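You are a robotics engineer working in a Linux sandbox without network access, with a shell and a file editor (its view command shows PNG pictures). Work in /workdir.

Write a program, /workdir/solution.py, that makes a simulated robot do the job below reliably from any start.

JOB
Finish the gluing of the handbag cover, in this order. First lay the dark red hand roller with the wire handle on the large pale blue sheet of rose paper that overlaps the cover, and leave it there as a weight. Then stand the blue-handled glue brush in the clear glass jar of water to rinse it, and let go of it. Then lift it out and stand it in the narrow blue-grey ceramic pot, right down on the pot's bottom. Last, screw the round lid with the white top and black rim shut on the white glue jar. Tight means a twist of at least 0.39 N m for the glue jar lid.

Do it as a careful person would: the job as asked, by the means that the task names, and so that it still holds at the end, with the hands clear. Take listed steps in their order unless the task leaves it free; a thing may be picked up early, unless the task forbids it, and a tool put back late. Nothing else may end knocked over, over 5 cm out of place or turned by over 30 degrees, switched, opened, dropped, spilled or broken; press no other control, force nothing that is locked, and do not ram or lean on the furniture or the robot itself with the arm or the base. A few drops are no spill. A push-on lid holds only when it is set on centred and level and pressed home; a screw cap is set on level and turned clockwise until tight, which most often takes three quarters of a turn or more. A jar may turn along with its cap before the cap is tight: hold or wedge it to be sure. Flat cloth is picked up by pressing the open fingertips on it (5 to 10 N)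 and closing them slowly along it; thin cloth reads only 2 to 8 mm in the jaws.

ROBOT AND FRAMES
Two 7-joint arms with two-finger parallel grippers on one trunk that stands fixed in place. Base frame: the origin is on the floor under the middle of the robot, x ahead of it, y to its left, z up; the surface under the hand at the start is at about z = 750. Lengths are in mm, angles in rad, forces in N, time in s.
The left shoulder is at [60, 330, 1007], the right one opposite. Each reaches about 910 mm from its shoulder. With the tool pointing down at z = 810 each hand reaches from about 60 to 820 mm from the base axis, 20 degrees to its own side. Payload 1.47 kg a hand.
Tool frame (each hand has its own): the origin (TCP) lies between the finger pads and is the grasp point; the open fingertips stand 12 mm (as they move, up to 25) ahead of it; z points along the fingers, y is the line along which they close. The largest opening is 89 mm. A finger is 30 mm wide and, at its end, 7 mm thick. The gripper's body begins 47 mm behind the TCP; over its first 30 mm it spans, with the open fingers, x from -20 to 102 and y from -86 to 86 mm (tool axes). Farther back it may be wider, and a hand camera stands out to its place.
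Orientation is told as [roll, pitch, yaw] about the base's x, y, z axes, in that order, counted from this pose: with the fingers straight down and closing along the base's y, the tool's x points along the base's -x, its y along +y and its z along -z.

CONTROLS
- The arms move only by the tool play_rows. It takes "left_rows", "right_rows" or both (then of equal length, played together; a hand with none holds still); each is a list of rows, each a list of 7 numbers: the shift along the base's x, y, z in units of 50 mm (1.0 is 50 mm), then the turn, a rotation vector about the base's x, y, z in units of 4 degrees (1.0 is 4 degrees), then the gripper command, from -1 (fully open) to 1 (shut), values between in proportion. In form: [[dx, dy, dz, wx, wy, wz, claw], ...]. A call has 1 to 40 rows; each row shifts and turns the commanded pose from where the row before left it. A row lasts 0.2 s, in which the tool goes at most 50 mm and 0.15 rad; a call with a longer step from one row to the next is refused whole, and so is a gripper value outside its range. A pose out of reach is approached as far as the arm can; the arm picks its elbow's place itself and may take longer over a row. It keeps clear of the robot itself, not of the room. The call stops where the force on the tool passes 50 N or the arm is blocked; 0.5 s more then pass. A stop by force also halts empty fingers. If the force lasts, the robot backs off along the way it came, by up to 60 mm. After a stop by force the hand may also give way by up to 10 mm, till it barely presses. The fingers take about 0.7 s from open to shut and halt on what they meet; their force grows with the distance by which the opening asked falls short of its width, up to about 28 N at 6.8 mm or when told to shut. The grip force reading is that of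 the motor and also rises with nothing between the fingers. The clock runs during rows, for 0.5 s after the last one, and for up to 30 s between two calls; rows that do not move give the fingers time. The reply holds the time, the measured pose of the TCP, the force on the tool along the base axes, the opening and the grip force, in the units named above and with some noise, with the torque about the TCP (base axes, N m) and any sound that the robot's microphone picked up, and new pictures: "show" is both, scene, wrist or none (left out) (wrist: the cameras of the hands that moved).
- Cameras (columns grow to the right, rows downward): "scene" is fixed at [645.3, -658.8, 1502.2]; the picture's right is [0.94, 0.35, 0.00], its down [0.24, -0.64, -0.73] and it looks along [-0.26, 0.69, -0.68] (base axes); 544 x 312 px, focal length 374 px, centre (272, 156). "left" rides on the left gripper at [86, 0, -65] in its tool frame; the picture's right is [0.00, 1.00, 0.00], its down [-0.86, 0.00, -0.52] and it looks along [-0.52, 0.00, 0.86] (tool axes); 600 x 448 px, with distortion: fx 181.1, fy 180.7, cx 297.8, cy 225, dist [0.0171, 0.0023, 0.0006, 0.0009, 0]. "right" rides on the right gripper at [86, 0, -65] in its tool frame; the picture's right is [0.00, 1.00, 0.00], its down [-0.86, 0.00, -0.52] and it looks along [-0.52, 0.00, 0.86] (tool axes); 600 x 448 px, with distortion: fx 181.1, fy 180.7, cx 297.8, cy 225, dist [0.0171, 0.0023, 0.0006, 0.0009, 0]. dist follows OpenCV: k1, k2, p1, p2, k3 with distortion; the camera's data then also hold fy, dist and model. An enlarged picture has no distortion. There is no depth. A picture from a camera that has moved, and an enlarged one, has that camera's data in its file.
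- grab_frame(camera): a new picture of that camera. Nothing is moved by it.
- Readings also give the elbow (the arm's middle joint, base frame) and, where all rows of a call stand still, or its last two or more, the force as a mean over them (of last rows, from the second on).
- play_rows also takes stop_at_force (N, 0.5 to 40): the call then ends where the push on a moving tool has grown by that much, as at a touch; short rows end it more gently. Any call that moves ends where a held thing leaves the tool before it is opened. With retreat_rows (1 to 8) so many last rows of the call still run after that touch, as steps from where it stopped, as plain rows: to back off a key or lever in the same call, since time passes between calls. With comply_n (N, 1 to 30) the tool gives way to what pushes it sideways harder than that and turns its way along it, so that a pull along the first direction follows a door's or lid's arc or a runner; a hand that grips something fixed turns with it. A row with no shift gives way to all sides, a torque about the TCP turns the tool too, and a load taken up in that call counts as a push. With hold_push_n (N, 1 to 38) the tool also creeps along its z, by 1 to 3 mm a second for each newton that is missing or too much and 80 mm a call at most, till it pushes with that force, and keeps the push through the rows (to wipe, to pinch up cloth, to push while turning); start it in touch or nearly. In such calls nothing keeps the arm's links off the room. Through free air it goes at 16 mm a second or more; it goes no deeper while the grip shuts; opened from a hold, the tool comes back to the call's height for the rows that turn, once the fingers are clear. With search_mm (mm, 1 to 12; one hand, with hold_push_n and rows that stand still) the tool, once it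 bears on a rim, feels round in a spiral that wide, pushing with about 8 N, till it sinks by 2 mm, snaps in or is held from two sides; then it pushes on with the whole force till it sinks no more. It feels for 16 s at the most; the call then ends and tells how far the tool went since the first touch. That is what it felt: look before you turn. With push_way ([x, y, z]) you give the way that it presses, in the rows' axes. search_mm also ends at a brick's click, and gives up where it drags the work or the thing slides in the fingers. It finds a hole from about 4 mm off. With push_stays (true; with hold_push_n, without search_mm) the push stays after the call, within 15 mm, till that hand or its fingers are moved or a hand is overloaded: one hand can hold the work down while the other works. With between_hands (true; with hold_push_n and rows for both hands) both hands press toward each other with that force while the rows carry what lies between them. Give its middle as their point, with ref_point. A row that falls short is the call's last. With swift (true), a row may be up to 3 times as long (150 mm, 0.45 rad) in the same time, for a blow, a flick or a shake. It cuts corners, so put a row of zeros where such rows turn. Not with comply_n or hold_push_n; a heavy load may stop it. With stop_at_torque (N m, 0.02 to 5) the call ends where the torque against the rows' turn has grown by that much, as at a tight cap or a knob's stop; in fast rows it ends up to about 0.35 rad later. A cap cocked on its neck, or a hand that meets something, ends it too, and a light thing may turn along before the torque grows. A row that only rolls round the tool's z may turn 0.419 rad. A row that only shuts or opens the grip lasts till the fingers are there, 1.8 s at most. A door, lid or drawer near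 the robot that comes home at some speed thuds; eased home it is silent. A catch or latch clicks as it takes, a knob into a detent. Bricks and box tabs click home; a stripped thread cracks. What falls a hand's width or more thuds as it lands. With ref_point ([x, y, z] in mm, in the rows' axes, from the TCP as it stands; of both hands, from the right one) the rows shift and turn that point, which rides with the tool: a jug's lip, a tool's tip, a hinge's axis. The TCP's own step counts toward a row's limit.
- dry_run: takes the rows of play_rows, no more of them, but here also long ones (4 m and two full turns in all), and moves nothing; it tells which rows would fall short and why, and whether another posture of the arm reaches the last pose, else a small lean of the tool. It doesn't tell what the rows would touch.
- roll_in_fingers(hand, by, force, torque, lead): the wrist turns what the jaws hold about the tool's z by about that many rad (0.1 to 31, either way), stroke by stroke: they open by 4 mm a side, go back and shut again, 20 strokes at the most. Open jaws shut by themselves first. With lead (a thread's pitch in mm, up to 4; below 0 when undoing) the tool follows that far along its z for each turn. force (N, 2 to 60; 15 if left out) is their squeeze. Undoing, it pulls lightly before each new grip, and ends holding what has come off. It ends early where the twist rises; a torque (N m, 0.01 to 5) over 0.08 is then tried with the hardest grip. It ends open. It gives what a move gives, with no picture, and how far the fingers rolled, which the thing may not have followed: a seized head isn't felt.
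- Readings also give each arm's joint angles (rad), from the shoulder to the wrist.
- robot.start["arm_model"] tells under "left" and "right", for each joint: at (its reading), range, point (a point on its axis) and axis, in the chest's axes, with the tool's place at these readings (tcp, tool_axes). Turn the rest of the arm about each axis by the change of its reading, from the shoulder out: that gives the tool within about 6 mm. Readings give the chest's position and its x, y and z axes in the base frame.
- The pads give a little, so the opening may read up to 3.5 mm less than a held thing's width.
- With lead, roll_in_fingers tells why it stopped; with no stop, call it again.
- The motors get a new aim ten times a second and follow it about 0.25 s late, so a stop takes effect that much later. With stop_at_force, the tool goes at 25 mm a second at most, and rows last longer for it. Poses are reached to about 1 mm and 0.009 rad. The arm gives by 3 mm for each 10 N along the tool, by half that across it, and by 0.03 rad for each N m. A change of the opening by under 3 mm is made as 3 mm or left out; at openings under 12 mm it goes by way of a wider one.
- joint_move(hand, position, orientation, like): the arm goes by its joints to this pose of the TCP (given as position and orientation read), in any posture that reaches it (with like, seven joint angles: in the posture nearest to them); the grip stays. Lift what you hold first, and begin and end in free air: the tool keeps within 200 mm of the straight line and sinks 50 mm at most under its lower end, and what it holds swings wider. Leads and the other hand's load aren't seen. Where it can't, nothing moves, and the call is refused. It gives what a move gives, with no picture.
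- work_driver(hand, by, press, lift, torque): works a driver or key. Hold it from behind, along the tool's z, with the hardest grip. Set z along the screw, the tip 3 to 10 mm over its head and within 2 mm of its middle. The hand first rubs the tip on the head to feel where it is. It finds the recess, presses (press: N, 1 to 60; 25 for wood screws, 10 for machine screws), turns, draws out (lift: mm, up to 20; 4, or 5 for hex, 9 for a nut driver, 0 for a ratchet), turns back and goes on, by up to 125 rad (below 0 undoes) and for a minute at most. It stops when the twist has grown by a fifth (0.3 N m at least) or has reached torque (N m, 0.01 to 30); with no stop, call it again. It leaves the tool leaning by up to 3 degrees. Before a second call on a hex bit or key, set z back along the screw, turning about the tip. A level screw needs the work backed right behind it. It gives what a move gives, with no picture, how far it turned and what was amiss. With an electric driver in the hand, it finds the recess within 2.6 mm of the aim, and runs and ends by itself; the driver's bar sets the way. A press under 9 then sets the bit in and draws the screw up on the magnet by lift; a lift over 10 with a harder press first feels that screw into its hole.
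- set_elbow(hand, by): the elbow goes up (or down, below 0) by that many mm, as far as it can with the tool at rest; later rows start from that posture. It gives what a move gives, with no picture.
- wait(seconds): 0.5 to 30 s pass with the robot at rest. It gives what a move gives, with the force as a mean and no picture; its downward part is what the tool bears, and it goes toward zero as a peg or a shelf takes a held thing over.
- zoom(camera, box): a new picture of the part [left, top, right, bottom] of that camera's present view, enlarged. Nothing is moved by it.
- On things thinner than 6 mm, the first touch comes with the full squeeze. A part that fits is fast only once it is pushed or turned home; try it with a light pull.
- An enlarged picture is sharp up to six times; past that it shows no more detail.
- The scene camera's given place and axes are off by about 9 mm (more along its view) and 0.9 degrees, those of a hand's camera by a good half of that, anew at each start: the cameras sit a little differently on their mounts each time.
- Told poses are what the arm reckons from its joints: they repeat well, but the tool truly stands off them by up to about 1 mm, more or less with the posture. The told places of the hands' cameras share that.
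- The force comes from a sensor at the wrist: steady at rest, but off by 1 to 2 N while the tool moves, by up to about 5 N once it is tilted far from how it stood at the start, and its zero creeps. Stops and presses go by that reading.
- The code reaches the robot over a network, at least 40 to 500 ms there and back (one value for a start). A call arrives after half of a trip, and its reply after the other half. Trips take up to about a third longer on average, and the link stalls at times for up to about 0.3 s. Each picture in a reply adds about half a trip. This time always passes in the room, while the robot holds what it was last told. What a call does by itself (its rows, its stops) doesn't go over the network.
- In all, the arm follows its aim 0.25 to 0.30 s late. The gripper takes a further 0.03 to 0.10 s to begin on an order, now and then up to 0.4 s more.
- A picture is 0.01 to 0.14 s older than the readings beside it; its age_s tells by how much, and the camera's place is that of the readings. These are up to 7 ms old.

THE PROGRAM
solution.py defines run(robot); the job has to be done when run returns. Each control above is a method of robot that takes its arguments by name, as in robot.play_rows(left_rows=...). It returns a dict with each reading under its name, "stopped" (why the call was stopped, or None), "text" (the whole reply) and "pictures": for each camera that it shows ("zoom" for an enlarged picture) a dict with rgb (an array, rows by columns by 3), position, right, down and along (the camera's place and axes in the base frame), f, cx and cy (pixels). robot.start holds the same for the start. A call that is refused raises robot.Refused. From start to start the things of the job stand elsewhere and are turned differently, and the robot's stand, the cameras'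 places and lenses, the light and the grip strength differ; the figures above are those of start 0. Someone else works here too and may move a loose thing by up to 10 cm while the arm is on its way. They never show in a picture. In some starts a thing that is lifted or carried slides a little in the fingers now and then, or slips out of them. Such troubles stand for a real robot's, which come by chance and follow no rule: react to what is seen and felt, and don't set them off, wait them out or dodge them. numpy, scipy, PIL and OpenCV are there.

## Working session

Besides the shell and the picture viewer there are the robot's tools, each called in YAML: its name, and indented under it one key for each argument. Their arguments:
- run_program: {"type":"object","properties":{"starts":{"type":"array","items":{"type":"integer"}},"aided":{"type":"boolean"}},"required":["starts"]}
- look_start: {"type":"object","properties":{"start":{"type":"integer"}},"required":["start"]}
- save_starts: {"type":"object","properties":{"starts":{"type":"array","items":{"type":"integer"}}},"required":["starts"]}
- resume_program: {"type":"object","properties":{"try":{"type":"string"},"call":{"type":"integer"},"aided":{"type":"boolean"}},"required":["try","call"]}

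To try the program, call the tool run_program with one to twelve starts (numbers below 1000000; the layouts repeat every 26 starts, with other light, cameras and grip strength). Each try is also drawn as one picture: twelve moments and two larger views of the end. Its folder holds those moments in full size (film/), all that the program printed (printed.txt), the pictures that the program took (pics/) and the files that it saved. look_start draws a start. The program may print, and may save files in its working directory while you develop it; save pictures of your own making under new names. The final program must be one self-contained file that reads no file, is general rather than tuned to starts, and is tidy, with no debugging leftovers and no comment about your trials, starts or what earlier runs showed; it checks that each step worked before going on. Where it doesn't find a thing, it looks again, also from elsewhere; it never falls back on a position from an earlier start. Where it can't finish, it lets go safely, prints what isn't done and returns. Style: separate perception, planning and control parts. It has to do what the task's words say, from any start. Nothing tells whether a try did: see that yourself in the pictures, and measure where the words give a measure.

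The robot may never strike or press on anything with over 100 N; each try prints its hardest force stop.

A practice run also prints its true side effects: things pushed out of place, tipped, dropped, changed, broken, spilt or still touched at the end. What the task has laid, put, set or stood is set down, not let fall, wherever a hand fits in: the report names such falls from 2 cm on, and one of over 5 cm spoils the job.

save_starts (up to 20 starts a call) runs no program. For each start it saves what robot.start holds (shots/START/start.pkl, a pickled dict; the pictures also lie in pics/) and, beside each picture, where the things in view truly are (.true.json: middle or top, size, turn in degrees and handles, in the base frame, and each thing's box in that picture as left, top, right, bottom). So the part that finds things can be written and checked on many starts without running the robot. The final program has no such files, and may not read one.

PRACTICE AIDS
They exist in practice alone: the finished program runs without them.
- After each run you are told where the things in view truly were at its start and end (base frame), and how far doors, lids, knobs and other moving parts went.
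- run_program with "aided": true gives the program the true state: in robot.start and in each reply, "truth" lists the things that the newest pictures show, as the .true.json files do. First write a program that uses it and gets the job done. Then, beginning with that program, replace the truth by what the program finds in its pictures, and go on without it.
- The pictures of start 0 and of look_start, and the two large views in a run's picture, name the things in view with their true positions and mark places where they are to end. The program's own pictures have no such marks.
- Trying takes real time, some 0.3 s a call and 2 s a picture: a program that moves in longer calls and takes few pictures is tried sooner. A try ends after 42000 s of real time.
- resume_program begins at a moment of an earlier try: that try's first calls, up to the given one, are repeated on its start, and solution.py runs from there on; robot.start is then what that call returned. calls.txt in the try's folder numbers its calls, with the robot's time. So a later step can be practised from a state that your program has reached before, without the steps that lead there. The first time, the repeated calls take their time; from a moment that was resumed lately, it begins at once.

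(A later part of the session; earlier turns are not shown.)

```bash
cd /workdir; cat src/40_control.py src/50_job.py
```

```text
# =============================================================================
# Control
# =============================================================================

class Link:
    """The robot, and the newest readings that it gave."""

    def __init__(self, robot):
        self.robot = robot
        self.readings = robot.start

    def call(self, name, **arguments):
        plain = {key: np.asarray(value).tolist() for key, value in arguments.items()}
        try:
            reply = getattr(self.robot, name)(**plain)
        except self.robot.Refused as refusal:
            raise Setback(f"the robot refused a call: {refusal}") from None
        if name not in ("grab_frame", "zoom"):
            self.readings = reply
        return reply


class Hand:
    """One arm with its gripper and its camera."""

    BRISK, STEADY, SLOW, CREEP = (40.0, 0.14), (24.0, 0.10), (5.0, 0.04), (1.5, 0.02)  # per row
    TOUCH, PUSH = 3.5, 5.0

    def __init__(self, link, side):
        self.link, self.side = link, side
        self.chain = Chain(link.robot.start, side)
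        self.opening = min(self.gap + 0.3, OPEN)
        self.load = None
        self.trail = []  # the poses through which the load has come

    def _reading(self, name):
        return np.array(self.link.readings[f"{self.side}_{name}"])

    @property
    def pose(self):
        rotation = Rotation.from_euler("xyz", self._reading("orientation")).as_matrix() @ FINGERS_DOWN
        return make_pose(rotation, self._reading("position"))

    @property
    def gap(self):
        return float(self._reading("finger_gap"))

    @property
    def stance(self):
        return Stance(self.chain, self.pose, self._reading("joint angles"), self.gap)

    @property
    def load_pose(self):
        return self.pose @ self.load.pose

    def height_over(self, pose):
        return self.pose[2, 3] - pose[2, 3]

    def _row(self, shift=(0.0, 0.0, 0.0), vector=(0.0, 0.0, 0.0)):
        return [*np.divide(shift, 50.0), *np.divide(vector, deg(4)), 1.0 - 2.0 * self.opening / OPEN]

    def _play(self, rows, **options):
        """Play the rows; whether they were stopped. It is a setback if the load is lost on the way."""
        for first in range(0, len(rows), 40):
            stopped = self.link.call("play_rows", **{f"{self.side}_rows": rows[first:first + 40]}, **options)["stopped"]
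            if self.load and not self.holds(self.load.name):
                name, self.load = self.load.name, None
                raise Setback(f"the {name} has slipped out of the fingers")
            if stopped:
                return True
        return False

    def _follow(self, poses, **options):
        steps = zip([self.pose, *poses], poses)
        stopped = self._play([self._row(b[:3, 3] - a[:3, 3], turn_vector(b[:3, :3] @ a[:3, :3].T)) for a, b in steps], **options)
        self.trail += poses[:1 + np.argmin([pose_distance(pose, self.pose) for pose in poses])]
        return stopped

    def move(self, path):
        """Follow the path through free air."""
        stopped = self._follow(densify([self.pose, *path], *(self.STEADY if self.load else self.BRISK)))
        if not stopped and pose_distance(self.pose, path[-1]) > 3.0:
            stopped = self._follow(densify([self.pose, path[-1]], *self.SLOW))
        if stopped or pose_distance(self.pose, path[-1]) > 8.0:
            raise Setback(f"the {self.side} arm did not get through")

    def feel(self, path, further=0.0, force=TOUCH):
        """Follow the path slowly, and then creep `further` down, but stop at a touch; whether there was one."""
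        poses = densify([self.pose, *path], *self.SLOW)
        if further:
            poses += interpolate(poses[-1], shifted(poses[-1], -further * UP), *self.CREEP)
        return self._follow(poses, stop_at_force=force)

    def jump(self, pose, joints):
        """Go to a pose high over the table by the joints, into the given posture."""
        angles = Rotation.from_matrix(pose[:3, :3] @ FINGERS_DOWN).as_euler("xyz")
        self.link.call("joint_move", hand=self.side, position=pose[:3, 3], orientation=angles, like=joints)
        if pose_distance(self.pose, pose) > 15.0:
            raise Setback(f"the {self.side} arm did not get through")

    def set_opening(self, opening):
        self.opening = opening
        self._play([self._row()] * 3)

    def holds(self, name):
        return abs(self.gap - WIDTHS[name]) < 4.5

    def grasp(self, name, pose):
        """Shut the fingers on the thing that is in this pose."""
        self.set_opening(0.0)
        if not self.holds(name):
            raise Setback(f"the fingers have missed the {name}")
        self.load, self.trail = Load(name, held_pose(name, pose, self.pose)), [self.pose]

    def let_go(self):
        """Open the fingers just clear of what they hold."""
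        self.load = None
        self.set_opening(min(self.gap + 24.0, OPEN))

    def search_seat(self):
        """Feel round under a light push until the load sinks into its seat."""
        self._play([self._row()] * 3, hold_push_n=8.0, search_mm=4.0, push_way=-UP)

    def twist(self, point, angle, **options):
        """Turn clockwise about the upright through the point, pushing down lightly; whether that was stopped."""
        count = math.ceil(angle / deg(3))
        return self._play([self._row(vector=-UP * angle / count)] * count + [self._row()], hold_push_n=self.PUSH,
                          push_way=-UP, ref_point=point - self.pose[:3, 3], **options)

    def torque_about(self, point):
        """The torque on the tool about the upright through the point."""
        lever = (self.pose[:3, 3] - point) / 1000.0
        return (self._reading("wrist_torque") + np.cross(lever, self._reading("contact_force")))[2]

    def picture(self):
        return self.link.call("grab_frame", camera=self.side)["pictures"][self.side]

    def enlargement(self, box):
        return self.link.call("zoom", camera=self.side, box=np.round(box).astype(int))["pictures"]["zoom"]


class Screwing:
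    """A hand turns the lid that sits on the jar's neck, stroke by stroke, until it is tight."""

    SNUG, ENOUGH, AIM = 0.13, 0.45, 0.54  # N m; 0.39 count as tight
    COARSE, FINE = deg(12.5), deg(2)

    def __init__(self, hand, lid, grip):
        """`lid` is the lid's pose, and `grip` the hand's at the start of each stroke."""
        self.hand, self.lid, self.grip = hand, lid, grip
        self.snug = False

    def tighten(self):
        """Two strokes running have to show the twist, so that it cannot come from a hand meeting something."""
        twists = [0.0]
        while min(twists[-2:]) < self.ENOUGH:
            if len(twists) > 16:
                raise Setback("the lid does not get tight")
            twists.append(self._stroke())

    def _stroke(self):
        """Take a new grip and turn, in small steps once the lid is snug; the highest twist."""
        hand, axis = self.hand, self.lid[:3, 3]
        hand.let_go()
        hand.move([self.grip])
        slack = hand.torque_about(axis)
        hand.grasp("lid", self.lid)
        left, twists = 2 * STROKE, [0.0] * 4
        while left > deg(0.5) and twists[-1] < self.AIM and not self.ENOUGH < twists[-4] > twists[-1] - 0.02:
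            step = min(left, self.FINE if self.snug else self.COARSE)
            stopped = hand.twist(axis, step, stop_at_torque=self.AIM if self.snug else 0.3)
            twists.append(hand.torque_about(axis) - slack)
            self.snug = self.snug or stopped or twists[-1] > self.SNUG
            left -= step
        return max(twists)
# =============================================================================
# The job
# =============================================================================

class Job:
    """Does the steps in their order; after a setback it frees its hands, looks again and takes the step up anew."""

    ATTEMPTS = 6
    STILL = 12.0  # a thing that is farther than this from where it was taken to be calls for a new plan

    def __init__(self, robot):
        link = Link(robot)
        self.hands = {side: Hand(link, side) for side in SIDES}
        self.cameras = {side: Camera() for side in SIDES}
        self.scene = Scene()
        self.planner = Planner(self.scene, lambda: {side: hand.stance for side, hand in self.hands.items()})
        self.surveys = 0
        self.jar_home = None  # where the jar was first taken
        self.lid_tight = False

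    def do(self):
        steps = {
            "lay the roller on the rose paper": self.lay_roller,
            "stand the brush in the glass of water": lambda: self.stand_brush("glass"),
            "stand the brush in the pot": lambda: self.stand_brush("pot"),
            "screw the lid tight on the glue jar": self.close_jar,
            "check that everything is still in place": self.check_all,
        }
        for index, step in enumerate(steps.values()):
            if not self.attempt(step):
                print("Not done: " + "; ".join(list(steps)[index:]) + ".")
                return
        print("The job is done.")

    def attempt(self, step):
        for attempt in range(self.ATTEMPTS):
            try:
                if attempt or not self.surveys:
                    self.survey()
                step()
                return True
            except Setback as setback:
                print(f"Setback: {setback}.")
                self.free_hands()
        return False

    # Looking

    def view(self, hand):
        return View(hand.picture(), self.cameras[hand.side], hand.pose, hand.gap)

    def close_up(self, hand, point):
        """An enlarged view of the point and what is round it, if the hand's camera has that in sight."""
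        whole = self.view(hand)
        centre, size = whole.project(point), np.array(whole.rgb.shape[1::-1])
        half = size * max(1 / 12, 130.0 * whole.focal[1] / distance(whole.eye, point) / size[1])
        if np.any(centre < half) or np.any(centre + half > size):
            return whole
        return View(hand.enlargement([*(centre - half), *(centre + half)]), whole.camera, whole.tool, whole.gap)

    def survey(self):
        """Look over the whole table with both hands, from other places each time."""
        views = []
        for hand in self.hands.values():
            self.park(hand)
        for hand in self.hands.values():
            for pose in survey_poses(hand.side, self.surveys):
                self.travel(hand, pose)
                views.append(self.view(hand))
            self.park(hand)
        self.surveys += 1
        calibrate(views)
        self.scene.survey(views)

    def views_of(self, hand, name):
        """The hand's own view; for the brush off the table, which needs depth, also that of the other hand."""
        views = [self.view(hand)]
        if name == "brush" and (hand.load or self.scene.vessel_of_brush()):
            brush = hand.load_pose if hand.load else self.scene["brush"]
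            views.append(self.close_up(self.hands[other_side(hand.side)], to_base(brush, 50.0 * UP)))
        return views

    def review(self, hand, name, views=None):
        """Look at the thing, if need be also with the other hand; how far it is from where it was taken to be."""
        moved = self.scene.review(views or self.views_of(hand, name), name)
        if moved is None:
            moved = self.scene.review([self.close_up(self.hands[other_side(hand.side)], self.scene.place(name))], name)
        if moved is None:
            raise Setback(f"the {name} is not where it was")
        return moved

    def review_load(self, hand, views):
        """See how the load lies in the fingers now."""
        name = hand.load.name
        finding = find_held(views, name, hand.pose, hand.load_pose)
        if finding.merit > 1.0:
            hand.load = Load(name, np.linalg.inv(hand.pose) @ finding.pose)

    # Moving the empty hand

    def travel(self, hand, pose):
        for joints in hand.chain.postures(pose):
            with suppress(Setback):
                return hand.jump(pose, joints)
        raise Setback(f"the {hand.side} arm did not get through")

    def park(self, hand):
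        if pose_distance(hand.pose, parking_pose(hand.side)) > 15.0:
            self.travel(hand, parking_pose(hand.side))

    def withdraw(self, hand, back, *spared):
        """Leave for travel height, at first along `back`."""
        if hand.pose[2, 3] < TRAVEL_HEIGHT - 10.0:
            hand.move(way_out(self.planner.room(hand.side, *spared), hand.stance, back))

    def free_hands(self):
        """Bring back what the hands hold, let go of it, and get them out of the way."""
        for hand in sorted(self.hands.values(), key=lambda hand: -hand.pose[2, 3]):
            with suppress(Setback):
                if hand.load:
                    hand.feel(hand.trail[::-1])
            with suppress(Setback):
                hand.let_go()
                self.withdraw(hand, -hand.pose[:3, 2] if hand.pose[2, 3] > TABLE + 100.0 else UP)
                self.park(hand)

    # Taking and carrying

    def approach(self, hand, name, grip):
        """Come near, looking at the thing on the way; the grip's pose then, or None if the thing has been moved."""
        relative = np.linalg.inv(self.scene[name]) @ grip.pose
        for length in (FAR, NEAR):
            hand.move([shifted(self.scene[name] @ relative, length * grip.back)])
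            if self.review(hand, name) > self.STILL:
                return None
        return self.scene[name] @ relative

    def take(self, name, plan):
        """Grasp the thing in the way that `plan()` chooses; the hand that has it."""
        for _ in range(3):
            grip, route = plan()
            hand = self.hands[grip.side]
            hand.jump(route.path[0], route.joints)
            hand.set_opening(grip.opening)
            pose = self.approach(hand, name, grip)
            if pose is not None:
                self.close_in(hand, name, pose)
                hand.grasp(name, self.scene[name])
                return hand
            self.withdraw(hand, grip.back)
            self.park(hand)
        raise Setback(f"the {name} does not stay in one place")

    def close_in(self, hand, name, pose):
        """Bring the open fingers round the thing; for a flat one, they first feel for the table."""
        rise = CLEAR_OF_TABLE + finger_depth(pose[:3, :3], WIDTHS[name]) - finger_depth(pose[:3, :3], hand.gap)
        if pose[2, 3] - finger_depth(pose[:3, :3], WIDTHS[name]) > TABLE + CLEAR_OF_TABLE + 1.0 or name == "jar":
            if hand.feel([pose]) and pose_distance(hand.pose, pose) > 6.0:
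                raise Setback(f"the fingers have met something on their way to the {name}")
            return
        hand.feel([shifted(pose, (4.0 - rise) * UP)], further=9.0)
        if hand.height_over(pose) + rise > 3.5:
            raise Setback(f"the fingers have met something on their way to the {name}")
        hand.move([shifted(pose, (hand.height_over(pose) + rise) * UP)])

    def carry(self, hand, goals, target):
        """Bring the load over the target, following that if it is moved; the pose in which the load belongs."""
        for _ in range(4):
            goal, route = self.planner.deliver(hand.side, hand.load, goals())
            before = self.scene.place(target)
            hand.move(route.path[:-1])
            views = self.views_of(hand, hand.load.name)
            if hand.load.name in HELD_SHAPES:
                self.review_load(hand, views)
            if self.review(hand, target, views[:1]) < self.STILL:
                return shifted(goal.pose, self.scene.place(target) - before)
        raise Setback(f"the {target} does not stay in one place")

    def set_down(self, hand, pose, force=Hand.TOUCH):
        """Lower the load to the pose until it bears on something; how far above the pose it has stopped."""
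        tool = pose @ np.linalg.inv(hand.load.pose)
        hand.move([shifted(tool, max(hand.height_over(tool), 4.0) * UP)])
        hand.feel([shifted(tool, 4.0 * UP)], further=12.0, force=force)
        return hand.height_over(tool)

    def leave(self, hand, back):
        """Let go of the load where it is, and draw back."""
        name = hand.load.name
        self.scene.put(name, hand.load_pose)
        hand.move([shifted(hand.pose, UP)])
        hand.let_go()
        self.withdraw(hand, back, name)

    # The steps

    def lay_roller(self):
        if self.scene.roller_on_paper():
            return
        hand = self.take("roller", self.planner.take_roller)
        pose = self.carry(hand, self.planner.roller_goals, "paper")
        if self.set_down(hand, pose) > 5.0 and self.set_down(hand, pose, force=10.0) > 12.0:
            raise Setback("the roller does not come down on the paper")
        self.leave(hand, UP)
        self.review(hand, "roller")
        self.park(hand)
        if not self.scene.roller_on_paper():
            raise Setback("the roller does not lie on the paper")

    def stand_brush(self, vessel):
        source = self.scene.vessel_of_brush()
        if source == vessel:
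            return
        hand = self.take("brush", lambda: self.planner.take_brush(vessel))
        if source:
            hand.move(self.planner.brush_out(hand.pose, hand.load, source))
        for _ in range(3):
            pose = self.carry(hand, lambda: self.planner.brush_goals(vessel), vessel)
            hovering = hand.pose
            if self.set_down(hand, pose) < 10.0:
                break
            hand.move([shifted(hand.pose, -hand.height_over(hovering) * UP)])
        else:
            raise Setback(f"the brush does not get down into the {vessel}")
        self.leave(hand, -hand.pose[:3, 2])
        self.review(hand, "brush")
        self.park(hand)
        if self.scene.vessel_of_brush() != vessel:
            raise Setback(f"the brush does not stand in the {vessel}")

    def move_jar(self, hand, pose):
        if pose_distance(hand.load_pose, pose) > 2 * self.STILL:
            _, route = self.planner.deliver(hand.side, hand.load, self.planner.jar_goals(pose))
            hand.move(route.path[:-1])
            self.set_down(hand, pose)
            self.scene.put("jar", make_pose(np.eye(3), raised(hand.load_pose[:3, 3])))

    def hold_jar(self):
        """One hand takes hold of the jar, and moves it if the other could not work on it there; also its former pose."""
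        workplaces = []

        def plan():
            workplaces.append(self.planner.workplace())
            return self.planner.take_jar(workplaces[-1])

        hand = self.take("jar", plan)
        if self.jar_home is None:
            self.jar_home = self.scene.place("jar")
        home = make_pose(hand.load_pose[:3, :3], self.jar_home)
        self.move_jar(hand, workplaces[-1].pose)
        self.review(hand, "jar")
        return hand, home

    def seat_lid(self, holder):
        """The other hand sets the lid level on the jar's neck; that hand."""
        goal, = self.planner.lid_goals(holder.side)
        seat = shifted(goal.pose, (LID_SEATED - LID_HOVERING) * UP)
        hand = self.take("lid", lambda: self.planner.take_lid(holder.side))
        for attempt in range(3):
            if attempt or not self.scene.lid_on_jar():
                hand.move([goal.pose @ np.linalg.inv(hand.load.pose)] if attempt
                          else self.planner.deliver(hand.side, hand.load, [goal])[1].path)
                self.review_load(hand, [self.view(hand), self.view(holder)])
            self.set_down(hand, seat)
            hand.search_seat()
            if hand.load_pose[2, 3] - seat[2, 3] < 3.5:
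                return hand
        raise Setback("the lid does not find the jar's neck")

    def close_jar(self):
        if self.lid_tight:
            return
        holder, home = self.hold_jar()
        turner = self.seat_lid(holder)
        lid = turner.load_pose
        Screwing(turner, lid, turner_pose(lid[:3, 3], tool_azimuth(holder.pose) + STROKE, LID_HALF_ON)).tighten()
        self.lid_tight = True
        self.scene.put("lid", lid)
        turner.let_go()
        self.withdraw(turner, -turner.pose[:3, 2], "jar", "lid")
        self.park(turner)
        self.move_jar(holder, home)
        self.leave(holder, UP)
        self.park(holder)

    def check_all(self):
        self.survey()
        self.lay_roller()
        self.stand_brush("pot")
        if not self.scene.lid_on_jar():
            raise Setback("the lid is not to be seen on the jar")


def run(robot):
    Job(robot).do()
```

```bash
cd /workdir; cat src/32_routes.py src/34_plans.py
```

```text
# An arm at one moment; a thing in its hand, with its pose in the tool frame; and a way through some
# poses, with the joint angles at its start, the arm at its end, and what speaks against it.
Stance = namedtuple("Stance", "chain pose joints gap")
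Load = namedtuple("Load", "name pose")
Route = namedtuple("Route", "path joints end cost")

TRAVEL_HEIGHT = TABLE + 320.0  # the empty hand goes by its joints only up here


class Room:
    """What an arm has to keep clear of: the table, what is on it but the `spared` things, the other arm."""

    def __init__(self, scene, other, spared=()):
        self.scene, self.other = scene, other
        spared = {*spared, "lid"} if "jar" in spared and scene.lid_on_jar() else spared
        self.things = {name: pose for name, pose in scene.poses.items() if name not in spared}
        self.other_balls = other.chain.balls(other.joints)
        self.other_boxes = hand_boxes(other.gap)

    def clearance(self, points, radii=0.0):
        """The least distance between the balls (or points) and the obstacles, the table left aside."""
        points = points.reshape(-1, 3)
        radii = np.resize(radii, len(points))
        low = points[:, 2] - radii < TABLE + 230.0
        gaps = [self.scene.clutter_distance(points[low]) - radii[low]]
        for name, pose in self.things.items():
            near = low & (np.abs(points[:, :2] - pose[:2, 3]).max(1) - radii < (90.0 if name in VESSELS else 190.0))
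            gaps.append(thing_distance(name, pose, points[near]) - radii[near])
        local = to_local(self.other.pose, points)
        near = np.linalg.norm(local + 90.0 * UP, axis=1) - radii < 200.0
        excess = np.abs(local[near, None] - self.other_boxes.mean(1)) - np.ptp(self.other_boxes, axis=1) / 2
        gaps.append(outside(excess).min(1) - radii[near])
        some = slice(None, None, 1 if radii.any() else 5)
        gaps.append((cdist(points[some], self.other_balls[:, :3]) - self.other_balls[:, 3]).min(1) - radii[some])
        return np.concatenate(gaps).min()

    def hand_clearance(self, poses, gap):
        """The same for the hand in these poses; only its fingers may come down to the table."""
        local = hand_points(round(gap))
        points = to_base(poses, local)
        return min(self.clearance(points), 2.0 * (points[:, local[:, 2] < -30.0, 2].min() - TABLE - 3.0))

    def load_clearance(self, poses, load):
        return self.clearance(to_base(poses @ load.pose, thing_points(load.name)))


def crowding(clearance, least=2.0):
    """The cost of coming this near to something."""
    return math.inf if clearance < least else 2.5 * max(0.0, 1.0 - clearance / 30.0) ** 2


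def sampled(path):
    return np.array([path[0], *densify(path, 25.0, 0.16)])


def follow(room, stance, path, cost=0.0):
    """The route of the arm from its stance along the path; None if it cannot go that way."""
    if cost == math.inf:
        return None
    chain = stance.chain
    postures = chain.track(stance.joints, densify([stance.pose, *path], 45.0, 0.25))
    if postures is None:
        return None
    balls = np.vstack([chain.balls(joints)[5:] for joints in postures[::-2]])
    cost += crowding(room.clearance(balls[:, :3], balls[:, 3]) / 2) + chain.strain(postures).max()
    return Route(path, stance.joints, stance._replace(pose=path[-1], joints=postures[-1]), cost) if cost < math.inf else None


def overhead(chain, pose):
    """A pose at travel height from which the hand can come down to this one."""
    wrist = to_base(pose, -247.0 * UP)
    out = (wrist - chain.shoulder) * [1.0, 1.0, 0.0]
    inward = unit(out) * (np.clip(np.linalg.norm(out), 230.0, 500.0) - np.linalg.norm(out))
    return shifted(pose, inward + UP * max(0.0, TRAVEL_HEIGHT - pose[2, 3]))


def ways_down(room, chain, path, gap):
    """The routes from overhead along the path, one for each posture that can take it."""
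    path = [overhead(chain, path[0]), *path]
    cost = crowding(room.hand_clearance(path[-1][None], gap))
    postures = chain.postures(path[-1]) if cost < math.inf else []
    cost = crowding(room.hand_clearance(sampled(path), gap)) if postures else math.inf
    routes = []
    for joints in postures[:3]:
        end = Stance(chain, path[-1], joints, gap)
        back = follow(room, end, path[-2::-1], cost)
        if back:
            routes.append(Route(path, back.end.joints, end, max(back.cost, cost + chain.strain(joints)[0])))
    return routes


def way_out(room, stance, back):
    """The path on which the empty hand leaves for travel height, at first along `back`."""
    routes = []
    for length, rise in itertools.product((110.0, 60.0, 25.0), (0.0, 70.0)):
        path = [shifted(stance.pose, length * back), shifted(stance.pose, length * back + rise * UP)]
        path.append(overhead(stance.chain, path[-1]))
        routes.append(follow(room, stance, path, crowding(room.hand_clearance(sampled(path), stance.gap), -30.0)
                             + (110.0 - length) / 150.0))
    routes = [route for route in routes if route]
    return min(routes, key=lambda route: route.cost).path if routes else [shifted(stance.pose, 110.0 * back)]


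def swings(start, goal):
    """Ways to turn from one pose to another, tilting evenly while swinging about the upright either way round."""
    change = Rotation.from_matrix(goal[:3, :3] @ start[:3, :3].T).as_quat()
    yaw = wrap(2 * math.atan2(change[2], change[3]))
    tilt = turn_vector(turn(-yaw * UP) @ goal[:3, :3] @ start[:3, :3].T)
    shares = np.linspace(0.0, 1.0, 7)[:, None]
    places = start[:3, 3] + shares * (goal[:3, 3] - start[:3, 3])
    for swing in [yaw] + [yaw - math.copysign(2 * math.pi, yaw)] * int(abs(yaw) > deg(100)):
        yield abs(swing), list(make_pose(turn(shares * swing * UP) @ turn(shares * tilt) @ start[:3, :3], places))


def way_across(room, stance, load, arrival, lifts=(25.0, 55.0, 95.0, 140.0, 200.0)):
    """The route that carries the load, as low as is safe, to the first pose of `arrival`, and goes on along that."""
    start, goal = stance.pose, arrival[0]
    arriving = room.hand_clearance(sampled(arrival), stance.gap)
    best = None
    for lift in lifts if crowding(arriving) < math.inf else ():
        up = shifted(start, lift * UP)
        over = shifted(goal, max(0.0, up[2, 3] - goal[2, 3]) * UP)
        for swing, across in swings(up, over):
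            poses = sampled([*across, goal])
            lowest = to_base(poses @ load.pose, thing_points(load.name))[..., 2].min() - TABLE
            clearance = min(room.load_clearance(poses, load), room.hand_clearance(poses, stance.gap), 8.0 * lowest)
            cost = 2.0 * crowding(clearance, 6.0) + crowding(arriving) + lift / 250.0 + 0.1 * swing
            if best is None or cost < best.cost:
                route = follow(room, stance, [*across, *arrival], cost)
                best = route if route and (best is None or route.cost < best.cost) else best
        if clearance > 25.0:
            break
    return best


def cheapest(options, routes_of, patience=6):
    """The (option, route) of least cost. Options begin with a cost of their own, and are tried in that order."""
    best, least, found = None, math.inf, 0
    for option in sorted(options, key=lambda option: option[0]):
        if option[0] >= least or found >= patience:
            break
        routes = [route for route in routes_of(option) if route]
        found += bool(routes)
        for route in routes:
            if option[0] + route.cost < least:
                least = option[0] + route.cost
                best = option, route._replace(cost=least)
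    return best


# A way to take a thing: the pose of the tool, the direction in which it backs off, the opening before.
Grip = namedtuple("Grip", "cost side pose back opening")
# A place for a held thing: its pose there, and the shifts from there through which it arrives.
Goal = namedtuple("Goal", "cost pose arrival")
# The hand that holds the jar, and the pose of the jar, whose x then points to that hand.
Workplace = namedtuple("Workplace", "side pose")

WIDTHS = {"roller": 11.5, "brush": 8.8, "lid": 61.0, "jar": 65.5}  # what the jaws read when they hold it
FAR, NEAR = 120.0, 55.0  # from where the hand looks at a thing that it is about to take
CLEAR_OF_TABLE = 1.2
HOLDER_LEAN, TURNER_LEAN, STROKE = deg(65), deg(22), deg(25)


def finger_depth(rotation, gap):
    """How far the lowest corner of the fingertips lies under the TCP."""
    return 15.0 * abs(rotation[2, 0]) + (gap / 2 + 7.0) * abs(rotation[2, 1]) - fingertip(gap) * rotation[2, 2]


def over_table(rotation, gap, point, across):
    """The pose in which the fingertips just clear the table, with `point` between the pads at x = `across`."""
    ahead = (point[2] - TABLE - CLEAR_OF_TABLE - finger_depth(rotation, gap) - rotation[2, 0] * across) / rotation[2, 2]
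    return make_pose(rotation, point, (across, 0.0, ahead))


def tool_azimuth(pose):
    """Where a tool that closes level, with its camera below, leans toward."""
    return azimuth_of(np.cross(pose[:3, 1], UP))


def awkwardness(chain, pose):
    """A guess, without kinematics, at how hard the pose is to reach."""
    wrist = to_base(pose, -247.0 * UP) - chain.shoulder
    out = np.linalg.norm(wrist[:2])
    facing = unit(wrist * [1.0, 1.0, 0.0]) @ pose[:3, 2]
    return (max(0.0, np.linalg.norm(wrist) - 560.0) / 150.0 + max(0.0, 260.0 - out) / 150.0
            + 0.8 * max(0.0, 0.3 - facing))


def held_pose(name, thing, tool):
    """Where the thing will be in the tool frame once the pads have centred it, and lined it up."""
    if name in ("lid", "jar"):
        thing = make_pose(turn(UP * tool_azimuth(tool)), thing[:3, 3])
    pose = np.linalg.inv(tool) @ thing
    if name == "brush":
        pose[:3, :3] = turn([0.0, math.atan2(pose[0, 2], pose[2, 2]), 0.0])
    pose[1, 3] = 0.0
    return pose


def holder_pose(foot, azimuth):
    """The hand takes the jar's body from the side, with its camera on top."""
    return make_pose(leaning(azimuth, HOLDER_LEAN, camera_below=False), raised(foot, 29.0), (0.0, 0.0, 12.0))


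def turner_pose(foot, azimuth, height=0.0):
    """The hand holds a lid that is `height` over the table, leaning clear of the hand that holds the jar."""
    grip = over_table(leaning(azimuth, TURNER_LEAN), WIDTHS["lid"], raised(foot, 8.0), 7.0)
    return shifted(grip, height * UP)


def lid_arrival(azimuth):
    """The lid comes in from the turning hand's side, under the other hand's camera."""
    return [35.0 * UP - 60.0 * heading(azimuth), -15.0 * heading(azimuth)]


class Planner:
    """Chooses hands, grips and routes for the scene as it is known; `stances()` tells where the arms are."""

    def __init__(self, scene, stances):
        self.scene, self.stances = scene, stances

    def room(self, side, *spared):
        return Room(self.scene, self.stances()[other_side(side)], spared)

    def chain(self, side):
        return self.stances()[side].chain

    def take(self, name, grips, sequel=None, spared=()):
        """The best grip and the route to it. `sequel(side, stance, load)` is the route that has to follow."""
        rooms = {side: self.room(side, name, *spared) for side in SIDES}

        def routes_of(grip):
            path = [shifted(grip.pose, length * grip.back) for length in (FAR, 0.0)]
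            load = Load(name, held_pose(name, self.scene[name], grip.pose))
            for route in ways_down(rooms[grip.side], self.chain(grip.side), path, grip.opening):
                then = sequel(grip.side, route.end._replace(gap=WIDTHS[name]), load) if sequel else route._replace(cost=0.0)
                yield then and route._replace(cost=route.cost + then.cost)

        ranked = [grip._replace(cost=grip.cost + awkwardness(self.chain(grip.side), grip.pose)) for grip in grips]
        return self._required(cheapest(ranked, routes_of), f"to take the {name}")

    def bring(self, side, stance, load, goals, patience=6):
        """The best goal and the route to it, or None."""
        room = self.room(side, load.name)
        release = np.linalg.inv(load.pose)

        def routes_of(goal):
            arrival = [shifted(goal.pose @ release, shift) for shift in (*goal.arrival, 0.0)]
            return [way_across(room, stance, load, arrival)] if stance.chain.postures(arrival[-1]) else []

        ranked = [goal._replace(cost=goal.cost + awkwardness(stance.chain, goal.pose @ release)) for goal in goals]
        return cheapest(ranked, routes_of, patience)

    def deliver(self, side, load, goals):
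        return self._required(self.bring(side, self.stances()[side], load, goals), f"to carry the {load.name}")

    def then_to(self, goals):
        """A sequel for `take`: the thing has to get to one of the goals."""
        return lambda side, stance, load: (self.bring(side, stance, load, goals, patience=2) or (None, None))[1]

    @staticmethod
    def _required(choice, purpose):
        if choice is None:
            raise Setback(f"there is no free way {purpose}")
        return choice

    # The roller

    def roller_grips(self):
        """From above, on the two wires of the handle, close behind the roller."""
        point = to_base(self.scene["roller"], (-39.0, 0.0, 6.5))
        azimuth = azimuth_of(self.scene["roller"][:3, 0])
        return [Grip(0.6 * abs(lean) + 0.3 * (flip == 0.0), side,
                     over_table(leaning(azimuth + flip, lean), WIDTHS["roller"], point, 18.0 * lean), UP, 34.0)
                for side in SIDES for flip in (0.0, math.pi) for lean in (0.0, deg(20), -deg(20))]

    def take_roller(self):
        return self.take("roller", self.roller_grips(), self.then_to(self.roller_goals()))

    def roller_goals(self):
        """On the middle of the paper, and along it, with as little turning as may be."""
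        now, along = (azimuth_of(self.scene[name][:3, 0]) for name in ("roller", "paper"))
        return [Goal(0.3 * abs(wrap(along + angle - now)) + 0.5 * abs(math.sin(angle)),
                     make_pose(turn(UP * (along + angle)), self.scene.place("paper") + UP, (-35.0, 0.0, 0.0)), [60.0 * UP])
                for angle in np.arange(0.0, 2 * math.pi, deg(30))]

    # The brush

    def brush_grips(self):
        """Near the handle's end, slanting toward the bristles, which the camera then has in view."""
        brush = self.scene["brush"]
        if self.scene.vessel_of_brush():
            poses = [(slant, brush @ make_pose(turn(UP * roll) @ turn([0.0, -slant, 0.0]), np.zeros(3), (0.0, 0.0, 12.0)))
                     for slant in (deg(45), deg(30), deg(60)) for roll in np.arange(0.0, 2 * math.pi, deg(20))]
            return [Grip(0.8 * abs(slant - deg(45)) + 0.6 * abs(pose[2, 1]), side, pose, -pose[:3, 2], 44.0)
                    for slant, pose in poses if pose[2, 2] < -0.2 for side in SIDES]
        grips = []
        for along, lean, roll, flip in itertools.product((0.0, -13.0, 20.0), (15.0, 0.0, 30.0, -15.0), (0.0, -12.0, 12.0), (0, 1)):
            rotation = turn(deg(roll) * brush[:3, 2]) @ leaning(azimuth_of(brush[:3, 2]), deg(lean), camera_below=flip)
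            pose = over_table(rotation, WIDTHS["brush"], to_base(brush, along * UP), deg(lean) * (11.0 if flip else -11.0))
            cost = abs(along) / 25.0 + abs(lean - 15.0) / 70.0 + abs(roll) / 12.0 + 0.8 * flip
            grips += [Grip(cost, side, pose, UP, 26.0) for side in SIDES]
        return grips

    def brush_goals(self, vessel):
        """On the vessel's bottom, leaning away from the hand, as it will when let go; in the pot, not toward the jar."""
        foot = self.scene.place(vessel)
        lean, aside = (deg(17), 9.0) if vessel == "glass" else (deg(6), 4.0)
        to_jar = self.scene.poses.get("jar", np.eye(4))[:3, 3] - foot
        in_the_way = 0.4 * (vessel == "pot" and np.linalg.norm(to_jar) < 180.0)
        return [Goal(in_the_way * (1.0 + unit(to_jar) @ heading(azimuth)),
                     make_pose(leaning(azimuth, -lean), foot + VESSEL_FLOOR * UP - aside * heading(azimuth), BRUSH_TIP * UP),
                     [(VESSELS[vessel].height + 25.0) * UP])
                for azimuth in np.arange(0.0, 2 * math.pi, deg(20))]

    def brush_out(self, tool, load, vessel):
        """The path of the tool that sets the brush upright in the middle of the vessel, and then draws it out."""
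        brush = tool @ load.pose
        rotation = turn(turn_between(brush[:3, 2], -UP)) @ brush[:3, :3]
        tip = self.scene.place(vessel) + (VESSEL_FLOOR + 12.0) * UP
        upright = make_pose(rotation, tip, BRUSH_TIP * UP) @ np.linalg.inv(load.pose)
        return [upright, shifted(upright, VESSELS[vessel].height * UP)]

    def brush_out_then_to(self, goals):
        """A sequel for `take`: the brush is drawn out of its vessel, and then has to get to one of the goals."""
        def sequel(side, stance, load):
            path = self.brush_out(stance.pose, load, self.scene.vessel_of_brush())
            room = self.room(side, "brush")
            out = follow(room, stance, path, crowding(room.hand_clearance(sampled(path), stance.gap)))
            then = out and self.then_to(goals)(side, out.end, load)
            return then and then._replace(cost=then.cost + 0.5 * out.cost)
        return sequel

    def take_brush(self, vessel):
        """The grip on the brush and the route to it; with that grip, the brush can be stood in the vessel."""
        sequel = self.brush_out_then_to if self.scene.vessel_of_brush() else self.then_to
        return self.take("brush", self.brush_grips(), sequel(self.brush_goals(vessel)))

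    # The jar and its lid

    def jar_goals(self, pose):
        return [Goal(0.0, pose, [8.0 * UP])]

    def take_jar(self, workplace):
        """The grip on the jar and the route to it; with that grip, the jar can be brought to the workplace."""
        foot = self.scene.place("jar")
        if distance(workplace.pose[:3, 3], foot) < 1.0:
            azimuths, sequel = [azimuth_of(workplace.pose[:3, 0])], None
        else:
            azimuths, sequel = np.arange(0.0, 2 * math.pi, deg(15)), self.then_to(self.jar_goals(workplace.pose))
        return self.take("jar", [Grip(0.0, workplace.side, holder_pose(foot, azimuth + math.pi), UP, OPEN) for azimuth in azimuths], sequel)

    def take_lid(self, holder):
        """The grip on the lid and the route to it, for the hand that does not hold the jar."""
        side, lid = other_side(holder), self.scene.place("lid")
        if self.scene.lid_on_jar():
            pose = turner_pose(lid, tool_azimuth(self.stances()[holder].pose) + STROKE, lid[2] - TABLE)
            return self.take("lid", [Grip(0.0, side, pose, -pose[:3, 2], OPEN)], spared=["jar"])
        grips = [Grip(0.0, side, turner_pose(lid, azimuth), UP, 78.0) for azimuth in np.arange(0.0, 2 * math.pi, deg(12))]
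        return self.take("lid", grips, self.then_to(self.lid_goals(holder)))

    def turning_room(self, holder):
        return Room(self.scene, holder, ("jar", "lid"))

    def turnings(self, side, holder, foot):
        """The routes on which this hand comes in opposite the holding hand and makes a stroke on the lid."""
        azimuth = tool_azimuth(holder.pose)
        stroke = [turner_pose(foot, azimuth + angle, LID_SEATED) for angle in np.linspace(STROKE, -STROKE, 5)]
        hovering = turner_pose(foot, azimuth + STROKE, LID_HOVERING)
        path = [shifted(hovering, shift) for shift in (*lid_arrival(azimuth), 0.0)] + stroke
        return ways_down(self.turning_room(holder), self.chain(side), path, 72.0)

    def workplaces(self):
        """Choices of the holding hand and its pose for the screwing, where the jar stands or else nearby."""
        home = self.scene.place("jar")
        spots = [home] + [home + length * way for length in (45.0, 90.0, 140.0, 200.0) for way in circle(10)]
        spots = [spot for spot in spots if spot is home or self.scene.has_room_for_jar(spot)]
        options = []
        for side, spot, azimuth in itertools.product(SIDES, spots, np.arange(0.0, 2 * math.pi, deg(15))):
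            turner, pose = self.chain(other_side(side)), holder_pose(spot, azimuth)
            lid_reach = distance(self.scene.place("lid")[:2], turner.shoulder[:2])
            cost = (distance(spot, home) / 200.0 + 0.8 * (spot is not home) + max(0.0, lid_reach - 700.0) / 30.0
                    + awkwardness(self.chain(side), pose) + awkwardness(turner, turner_pose(spot, azimuth + math.pi, LID_SEATED))
                    + 0.7 * (1.0 + SIDES[side] * math.sin(azimuth)))
            options.append((cost, side, pose, spot))
        return options

    def workplace(self):
        """Which hand is to hold the jar, and where, while the lid is screwed on."""
        rooms = {side: self.room(side, "jar") for side in SIDES}

        def routes_of(option):
            _, side, pose, spot = option
            for holding in ways_down(rooms[side], self.chain(side), [shifted(pose, FAR * UP), pose], OPEN)[:1]:
                for turning in self.turnings(other_side(side), holding.end._replace(gap=WIDTHS["jar"]), spot):
                    yield holding._replace(cost=holding.cost + turning.cost)

        (_, side, pose, spot), _ = self._required(cheapest(self.workplaces(), routes_of, 25), "for both hands to the jar")
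        return Workplace(side, make_pose(turn(UP * tool_azimuth(pose)), spot))

    def lid_goals(self, holder):
        """Over the jar's neck, turned as for the first stroke."""
        azimuth = tool_azimuth(self.stances()[holder].pose)
        pose = make_pose(turn(UP * (azimuth + STROKE)), self.scene.place("jar") + LID_HOVERING * UP)
        return [Goal(0.0, pose, lid_arrival(azimuth))]


def other_side(side):
    return "left" if side == "right" else "right"


def parking_pose(side):
    """High up beside the table, with the camera facing it."""
    return make_pose(leaning(-SIDES[side] * deg(60), deg(42)), [300.0, SIDES[side] * 500.0, TABLE + 400.0])


def survey_poses(side, number):
    """Three looks at the hand's half of the table, from sides far enough apart to calibrate its camera."""
    poses = []
    for azimuth, lean, back in ((0.0, 0.0, 170.0), (115.0, -18.0, 90.0), (225.0, 8.0, 200.0)):
        azimuth = SIDES[side] * deg(azimuth + (0.0, -25.0, 20.0)[number % 3])
        eye = raised([470.0, SIDES[side] * 170.0], 380.0) - back * heading(azimuth)
        poses.append(make_pose(leaning(azimuth, deg(lean)), eye, CAMERA_PLACE))
    return poses
```

```bash
cd /workdir; cat dev/tap.py dev/rv.py dev/sum.sh dev/ed.py; cat src/30_kinematics.py
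```

```text
# ---------------- development tap (not part of the final program) ----------------
import pickle, time, traceback
_LOG=open('log.txt','w'); _VIEWS=[]; _STATE={'truth':{},'t':0.0,'job':None}
np.set_printoptions(precision=1,suppress=True,linewidth=200)
def _log(*a): print(f"{_STATE['t']:.0f}",*a,file=_LOG,flush=True)
def _d(p): return f"{p[:3,3].round(1)} az{math.degrees(azimuth_of(p[:3,2])):.0f}/{math.degrees(math.acos(max(-1,min(1,-p[2,2])))):.1f}"
_TN={'paper':'rose paper','lid':'glue jar lid','roller':'brayer roller','brush':'glue brush','glass':'rinsing jar','pot':'brush pot','jar':'glue jar'}
def _err(name,pose):
    t=_STATE['truth'].get(_TN[name])
    if not t or 'centre' not in t: return ''
    c={'brush':55.5*UP,'roller':11*UP,'lid':6.25*UP,'paper':0*UP}.get(name,UP*VESSELS[name].height/2 if name in VESSELS else 0)
    return f"err{to_base(pose,c)-t['centre']}"
def _wrap(cls,name):
    def deco(f):
        old=getattr(cls,name); setattr(cls,name,lambda *a,**k:f(old,*a,**k))
    return deco
_N=[0]
@_wrap(Link,'call')
def _(old,self,name,**k):
    _N[0]+=1
    try: r=old(self,name,**k)
    except Setback as e: _log('REFUSED',name,str(e)[:200]); raise
    _STATE['t']=self.readings.get('t',0)
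    if name in('grab_frame','zoom') and r.get('truth'):
        for t in r['truth']:
            if 'centre' in t: _STATE['truth'][t['name']]=t
    if r.get('stopped') and 'as much as was asked' not in r['stopped'] and 'amount asked' not in r['stopped']: _log('STOP',_N[0],r['stopped'][:150])
    for line in r.get('text','').splitlines():
        if 'sound' in line.lower() or 'heard' in line.lower(): _log('SOUND',line[:150])
    return r
@_wrap(View,'__init__')
def _(old,self,picture,camera,tool,gap):
    old(self,picture,camera,tool,gap); self.index=len(_VIEWS)
    _VIEWS.append(dict(pic=picture,side=[s for s,c in _STATE['job'].cameras.items() if c is camera][0],tool=tool,gap=gap,offset=camera.offset.copy(),wood=camera.wood,call=_N[0],
        poses=dict(_STATE['job'].scene.poses),loads={s:h.load and (h.load.name,h.load.pose) for s,h in _STATE['job'].hands.items()},
        stances={s:(h.pose,h.stance.joints,h.gap) for s,h in _STATE['job'].hands.items()},truth=dict(_STATE['truth'])))
_M={}
@_wrap(Scene,'_search')
def _(old,self,views,name):
    f=old(self,views,name); _M[name]=f.merit; return f
@_wrap(Scene,'survey')
def _(old,self,views):
    old(self,views); _log('survey v',views[0].index,' '.join(f"{n} {_M[n]:.1f}{_err(n,p) or p[:3,3].round()}" for n,p in self.poses.items()),'MISSING' if len(self.poses)<7 else '')
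_SC=[0]
_bf=best_finding
def best_finding(*a,**k):
    f=_bf(*a,**k); _SC[0]=f.merit; return f
_fh=find_held
def find_held(*a):
    f=_fh(*a); _SC[0]=f.merit; return f
@_wrap(Scene,'_trace')
def _(old,*a):
    f=old(*a); _SC[0]=f.merit; return f
@_wrap(Scene,'review')
def _(old,self,views,name):
    m=old(self,views,name); _log(' review',name,'v',[v.index for v in views],'moved',m and round(m,1),f"m{_SC[0]:.2f}",_err(name,self.poses[name]),_d(self.poses[name]) if name=='brush' else ''); return m
@_wrap(Job,'review_load')
def _(old,self,hand,views):
    b=hand.load.pose; e=_err(hand.load.name,hand.load_pose); old(self,hand,views); a=hand.load.pose
    _log(' held',hand.load.name,'v',[v.index for v in views],f"m{_SC[0]:.2f}",'shift',(a-b)[:3,3],'turn',np.degrees(turn_vector(a[:3,:3]@b[:3,:3].T)),e,'>',_err(hand.load.name,hand.load_pose))
@_wrap(Planner,'take')
def _(old,self,name,*a,**k):
    t=time.time(); g,r=old(self,name,*a,**k); _log('TAKE',name,g.side,_d(g.pose),f"cost {r.cost:.1f} call {_N[0]} ({time.time()-t:.0f}s)"); return g,r
@_wrap(Planner,'deliver')
def _(old,self,side,load,goals):
    g,r=old(self,side,load,goals); _log('CARRY',load.name,_d(r.path[-1]),f"top {max(p[2,3] for p in r.path):.0f} cost {r.cost:.1f} call {_N[0]}"); return g,r
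@_wrap(Hand,'grasp')
def _(old,self,name,pose):
    try: old(self,name,pose)
    finally:
        if not _STATE.get('screw'): _log(' grasp',name,'gap',self.gap,'F',self._reading('contact_force'),self._reading('grasp_force'))
@_wrap(Hand,'feel')
def _(old,self,path,*a,**k):
    r=old(self,path,*a,**k); _log(' feel',r,'off',self.pose[:3,3]-path[-1][:3,3],'F',self._reading('contact_force')); return r
@_wrap(Hand,'move')
def _(old,self,path):
    try: old(self,path)
    except Setback: _log(' move failed',_d(self.pose),'for',_d(path[-1]),self.stance.joints.round(2).tolist(),self._reading('contact_force')); raise
@_wrap(Hand,'search_seat')
def _(old,self):
    b=self.load_pose; old(self); _log(' search',b[:3,3],'>',self.load_pose[:3,3])
@_wrap(Screwing,'_stroke')
def _(old,self):
    _STATE['screw']=S=[0]; h=self.hand
    try: return old(self)
    finally:
        _STATE['screw']=None; o=_STATE['job'].hands[other_side(h.side)]
        if len(S)>1: _log(f" stroke z{h.pose[2,3]:.1f} gap{h.gap}/{o.gap} F{h._reading('contact_force')} slack {S[1][1]:.2f} other {o.torque_about(self.lid[:3,3]):.2f}",' '.join(f"{math.degrees(wrap(S[1][0]-a)):.0f}:{x-S[1][1]:.2f}" for a,x in S[2:]))
@_wrap(Hand,'torque_about')
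def _(old,self,p):
    r=old(self,p)
    if _STATE.get('screw'): _STATE['screw'].append((tool_azimuth(self.pose),r))
    return r
@_wrap(Job,'free_hands')
def _(old,self):
    import sys; _log('SETBACK',sys.exc_info()[1],'call',_N[0]); old(self)
def run(robot):
    t=time.time(); job=_STATE['job']=Job(robot)
    try: job.do()
    except Exception: _log(traceback.format_exc()); raise
    finally:
        _log('END calls',_N[0],'views',len(_VIEWS),f"real {time.time()-t:.0f}s"); pickle.dump(_VIEWS,open('views.pkl','wb'))
from lib import *
def load(run):
    d=sorted(glob.glob(f'/workdir/runs/{run}'))[-1]; R=pickle.load(open(d+'/views.pkl','rb')); C={s:Camera() for s in SIDES}; V=[]
    for s in C: C[s].offset=[r for r in R if r['side']==s][-1 if len(R)<7 else 0]['offset']*0
    for i,r in enumerate(R):
        c=Camera(); later=[x for x in R[max(i,6):] if x['side']==r['side']] or [r]; c.offset=later[0]['offset'].copy(); c.wood=r['wood']
        v=View(r['pic'],c,r['tool'],r['gap']); v.rec=r; V.append(v)
    return V
def held(v,name):
    for s,l in v.rec['loads'].items():
        if l and l[0]==name: return v.rec['stances'][s][0]@l[1]
    return v.rec['poses'].get(name)
def sheet(ims,cols,name):
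    save(name,ims,cols)
def marked(v,*pairs,scale=1.0,label=''):
    im=cv2.resize((v.rgb*(0.65+0.35*v.unhidden[...,None])).astype(np.uint8),None,fx=scale,fy=scale,interpolation=cv2.INTER_AREA)
    for (shape,p),col in zip(pairs,[(255,0,0),(0,255,0),(0,255,255)]):
        for e in shape.edges(p[None],v.eye):
            for a in v.project(e.points[0]): cv2.circle(im,tuple(np.round(a*scale).astype(int)),1,col,-1)
    cv2.putText(im,str(label),(4,14),0,0.5,(255,255,0),1); return im
if __name__=='__main__':
    V=load(sys.argv[1]); ims=[]
    for a in sys.argv[2:]:
        i,*names=a.split(':'); v=V[int(i)]
        ims.append(cv2.resize(marked(v,*[(SHAPES[n],held(v,n)) for n in names],label=i),(480,360),interpolation=cv2.INTER_AREA))
    sheet(ims,3,'rv')
#!/bin/bash
# sum.sh RUN [pattern]
for d in $(ls -dv /workdir/runs/$1_start*); do echo "== $(basename $d)"; grep -E "${2:-SETBACK|MISSING|REFUSED|SOUND|STOP|END|None|failed|Trace|Error|held|stroke|search|grasp}" $d/log.txt | grep -v "it sank and bears" | cut -c1-${3:-190}; done
def edit(p,*pairs):
    p='/workdir/'+p; s=open(p).read()
    for a,b in pairs:
        if isinstance(a,tuple):
            assert s.count(a[0])==1,(p,a,s.count(a[0])); i=s.index(a[0]); j=s.index(a[1],i+1) if a[1] else len(s); s=s[:i]+b+s[j:]
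        else:
            assert s.count(a)==1,(p,a,s.count(a)); s=s.replace(a,b)
    open(p,'w').write(s)
# =============================================================================
# Planning
# =============================================================================

class Chain:
    """Kinematics of one arm, from the model that the robot tells."""

    RELAXED = np.array([0.6, 0.0, -0.4, 2.0, 0.0, 1.2, 0.0])

    def __init__(self, start, side):
        model = start["arm_model"][side]
        chest = make_pose(np.array(start["chest axes"]).T, start["chest position"])
        self.zero = np.array(model["at"])
        self.low, self.high = np.array(model["range"]).T
        self.points = to_base(chest, model["point"])
        self.axes = unit(np.array(model["axis"]) @ chest[:3, :3].T)
        self.tool = chest @ make_pose(turn(turn_vector(np.array(model["tool_axes"]).T)), model["tcp"])
        self.shoulder = self.points[0]
        self._cross = np.cross(np.eye(3)[None], self.axes[:, None])

    def forward(self, joints):
        """For rows of joint angles: the tool's poses, and the joints' points and axes."""
        angle = (np.atleast_2d(joints) - self.zero)[..., None, None]
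        spin = np.eye(3) + np.sin(angle) * self._cross + (1 - np.cos(angle)) * (self._cross @ self._cross)
        links = np.zeros(spin.shape[:2] + (4, 4))
        links[..., :3, :3] = spin
        links[..., :3, 3] = self.points - np.einsum("njab,jb->nja", spin, self.points)
        links[..., 3, 3] = 1.0
        for j in range(1, 7):
            links[:, j] = links[:, j - 1] @ links[:, j]
        points = np.einsum("njab,jb->nja", links[..., :3, :3], self.points) + links[..., :3, 3]
        axes = np.einsum("njab,jb->nja", links[..., :3, :3], self.axes)
        return links[:, -1] @ self.tool, points, axes

    def solve(self, pose, seeds, rounds):
        """Damped least squares from each seed: the joint angles, and which of them got there."""
        joints = np.array(np.atleast_2d(seeds), float)
        for left in range(rounds, -1, -1):
            tool, points, axes = self.forward(joints)
            error = np.hstack([(pose[:3, 3] - tool[:, :3, 3]) / 300.0,
                               turn_vector(pose[:3, :3] @ tool[:, :3, :3].transpose(0, 2, 1))])
            miss = np.linalg.norm(error, axis=1)
            if left == 0 or miss.max() < 1e-3:
                return joints, miss < 4e-3
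            jacobian = np.concatenate([np.cross(axes, tool[:, None, :3, 3] - points) / 300.0, axes], 2)
            normal = jacobian.transpose(0, 2, 1) @ jacobian + 1e-3 * np.eye(6)
            step = (jacobian @ np.linalg.solve(normal, error[..., None]))[..., 0]
            joints += step / np.maximum(1.0, np.abs(step).max(1, keepdims=True) / 0.4)

    def margin(self, joints):
        """How far the posture is from the nearest joint stop."""
        return np.minimum(joints - self.low, self.high - joints).min(-1)

    def strain(self, joints):
        """Grows as a posture gets odd, stretched, or near a joint stop or the wrist's dead point."""
        q = np.atleast_2d(joints)
        odd = ((q - self.RELAXED) ** 2) @ np.array([0.08, 0.1, 0.12, 0.0, 0.1, 0.05, 0.0])
        return (odd + 4 * np.maximum(0, 0.35 - self.margin(q)) + 3 * np.maximum(0, 0.9 - q[:, 3])
                + 2 * np.maximum(0, 0.3 - np.abs(q[:, 5])))

    def postures(self, pose):
        """Different elbow-up postures that reach the pose, the most relaxed first."""
        seeds = np.array([[0.0, 0.0, swing, 2.0, roll, bend, 0.0] for swing in (0.3, -0.4, -1.1)
                          for roll, bend in ((0.0, 1.2), (1.3, 1.0), (-1.3, 1.0), (0.0, -0.6))])
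        wrist = to_base(pose, [0.0, 0.0, -247.0]) - self.shoulder
        seeds[:, 0] = self.axes[0, 2] * azimuth_of(wrist) - seeds[:, 2]
        tool, _, axes = self.forward(seeds)
        seeds[:, 6] = np.einsum("na,na->n", turn_vector(pose[:3, :3] @ tool[:, :3, :3].transpose(0, 2, 1)), axes[:, 6])
        joints, reached = self.solve(pose, seeds, 25)
        joints[:, ::2] = wrap(joints[:, ::2])
        elbow = self.forward(joints)[1][:, 3]
        joints = joints[reached & (self.margin(joints) > 0.08) & (elbow[:, 2] > self.shoulder[2] + 60)]
        distinct = []
        for q in joints[np.argsort(self.strain(joints))] if len(joints) else []:
            if all(np.abs(q - other).max() > 0.35 for other in distinct):
                distinct.append(q)
        return distinct

    def track(self, joints, poses):
        """The postures along a dense path, or None where the arm cannot follow it smoothly."""
        result = []
        for pose in poses:
            (following,), (reached,) = self.solve(pose, joints, 8)
            if not reached or self.margin(following) < 0.05 or np.abs(following - joints).max() > 0.7:
                return None
            joints = following
            result.append(joints)
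        return np.array(result)

    def balls(self, joints):
        """The arm from its foot to the wrist as a string of balls: centres and radii."""
        (tool,), (points,), _ = self.forward(joints)
        foot = self.shoulder - UP * 260
        flange = to_base(tool, [0.0, 0.0, -247.0])
        knots = [foot, self.shoulder, points[3], points[5], flange, tool[:3, 3] - 170 * tool[:3, 2]]
        links = zip(knots, knots[1:], (5, 6, 8, 3, 3), (62.0, 68.0, 62.0, 52.0, 45.0))
        return np.vstack([np.c_[np.linspace(a, b, count), np.full(count, radius)] for a, b, count, radius in links])
```

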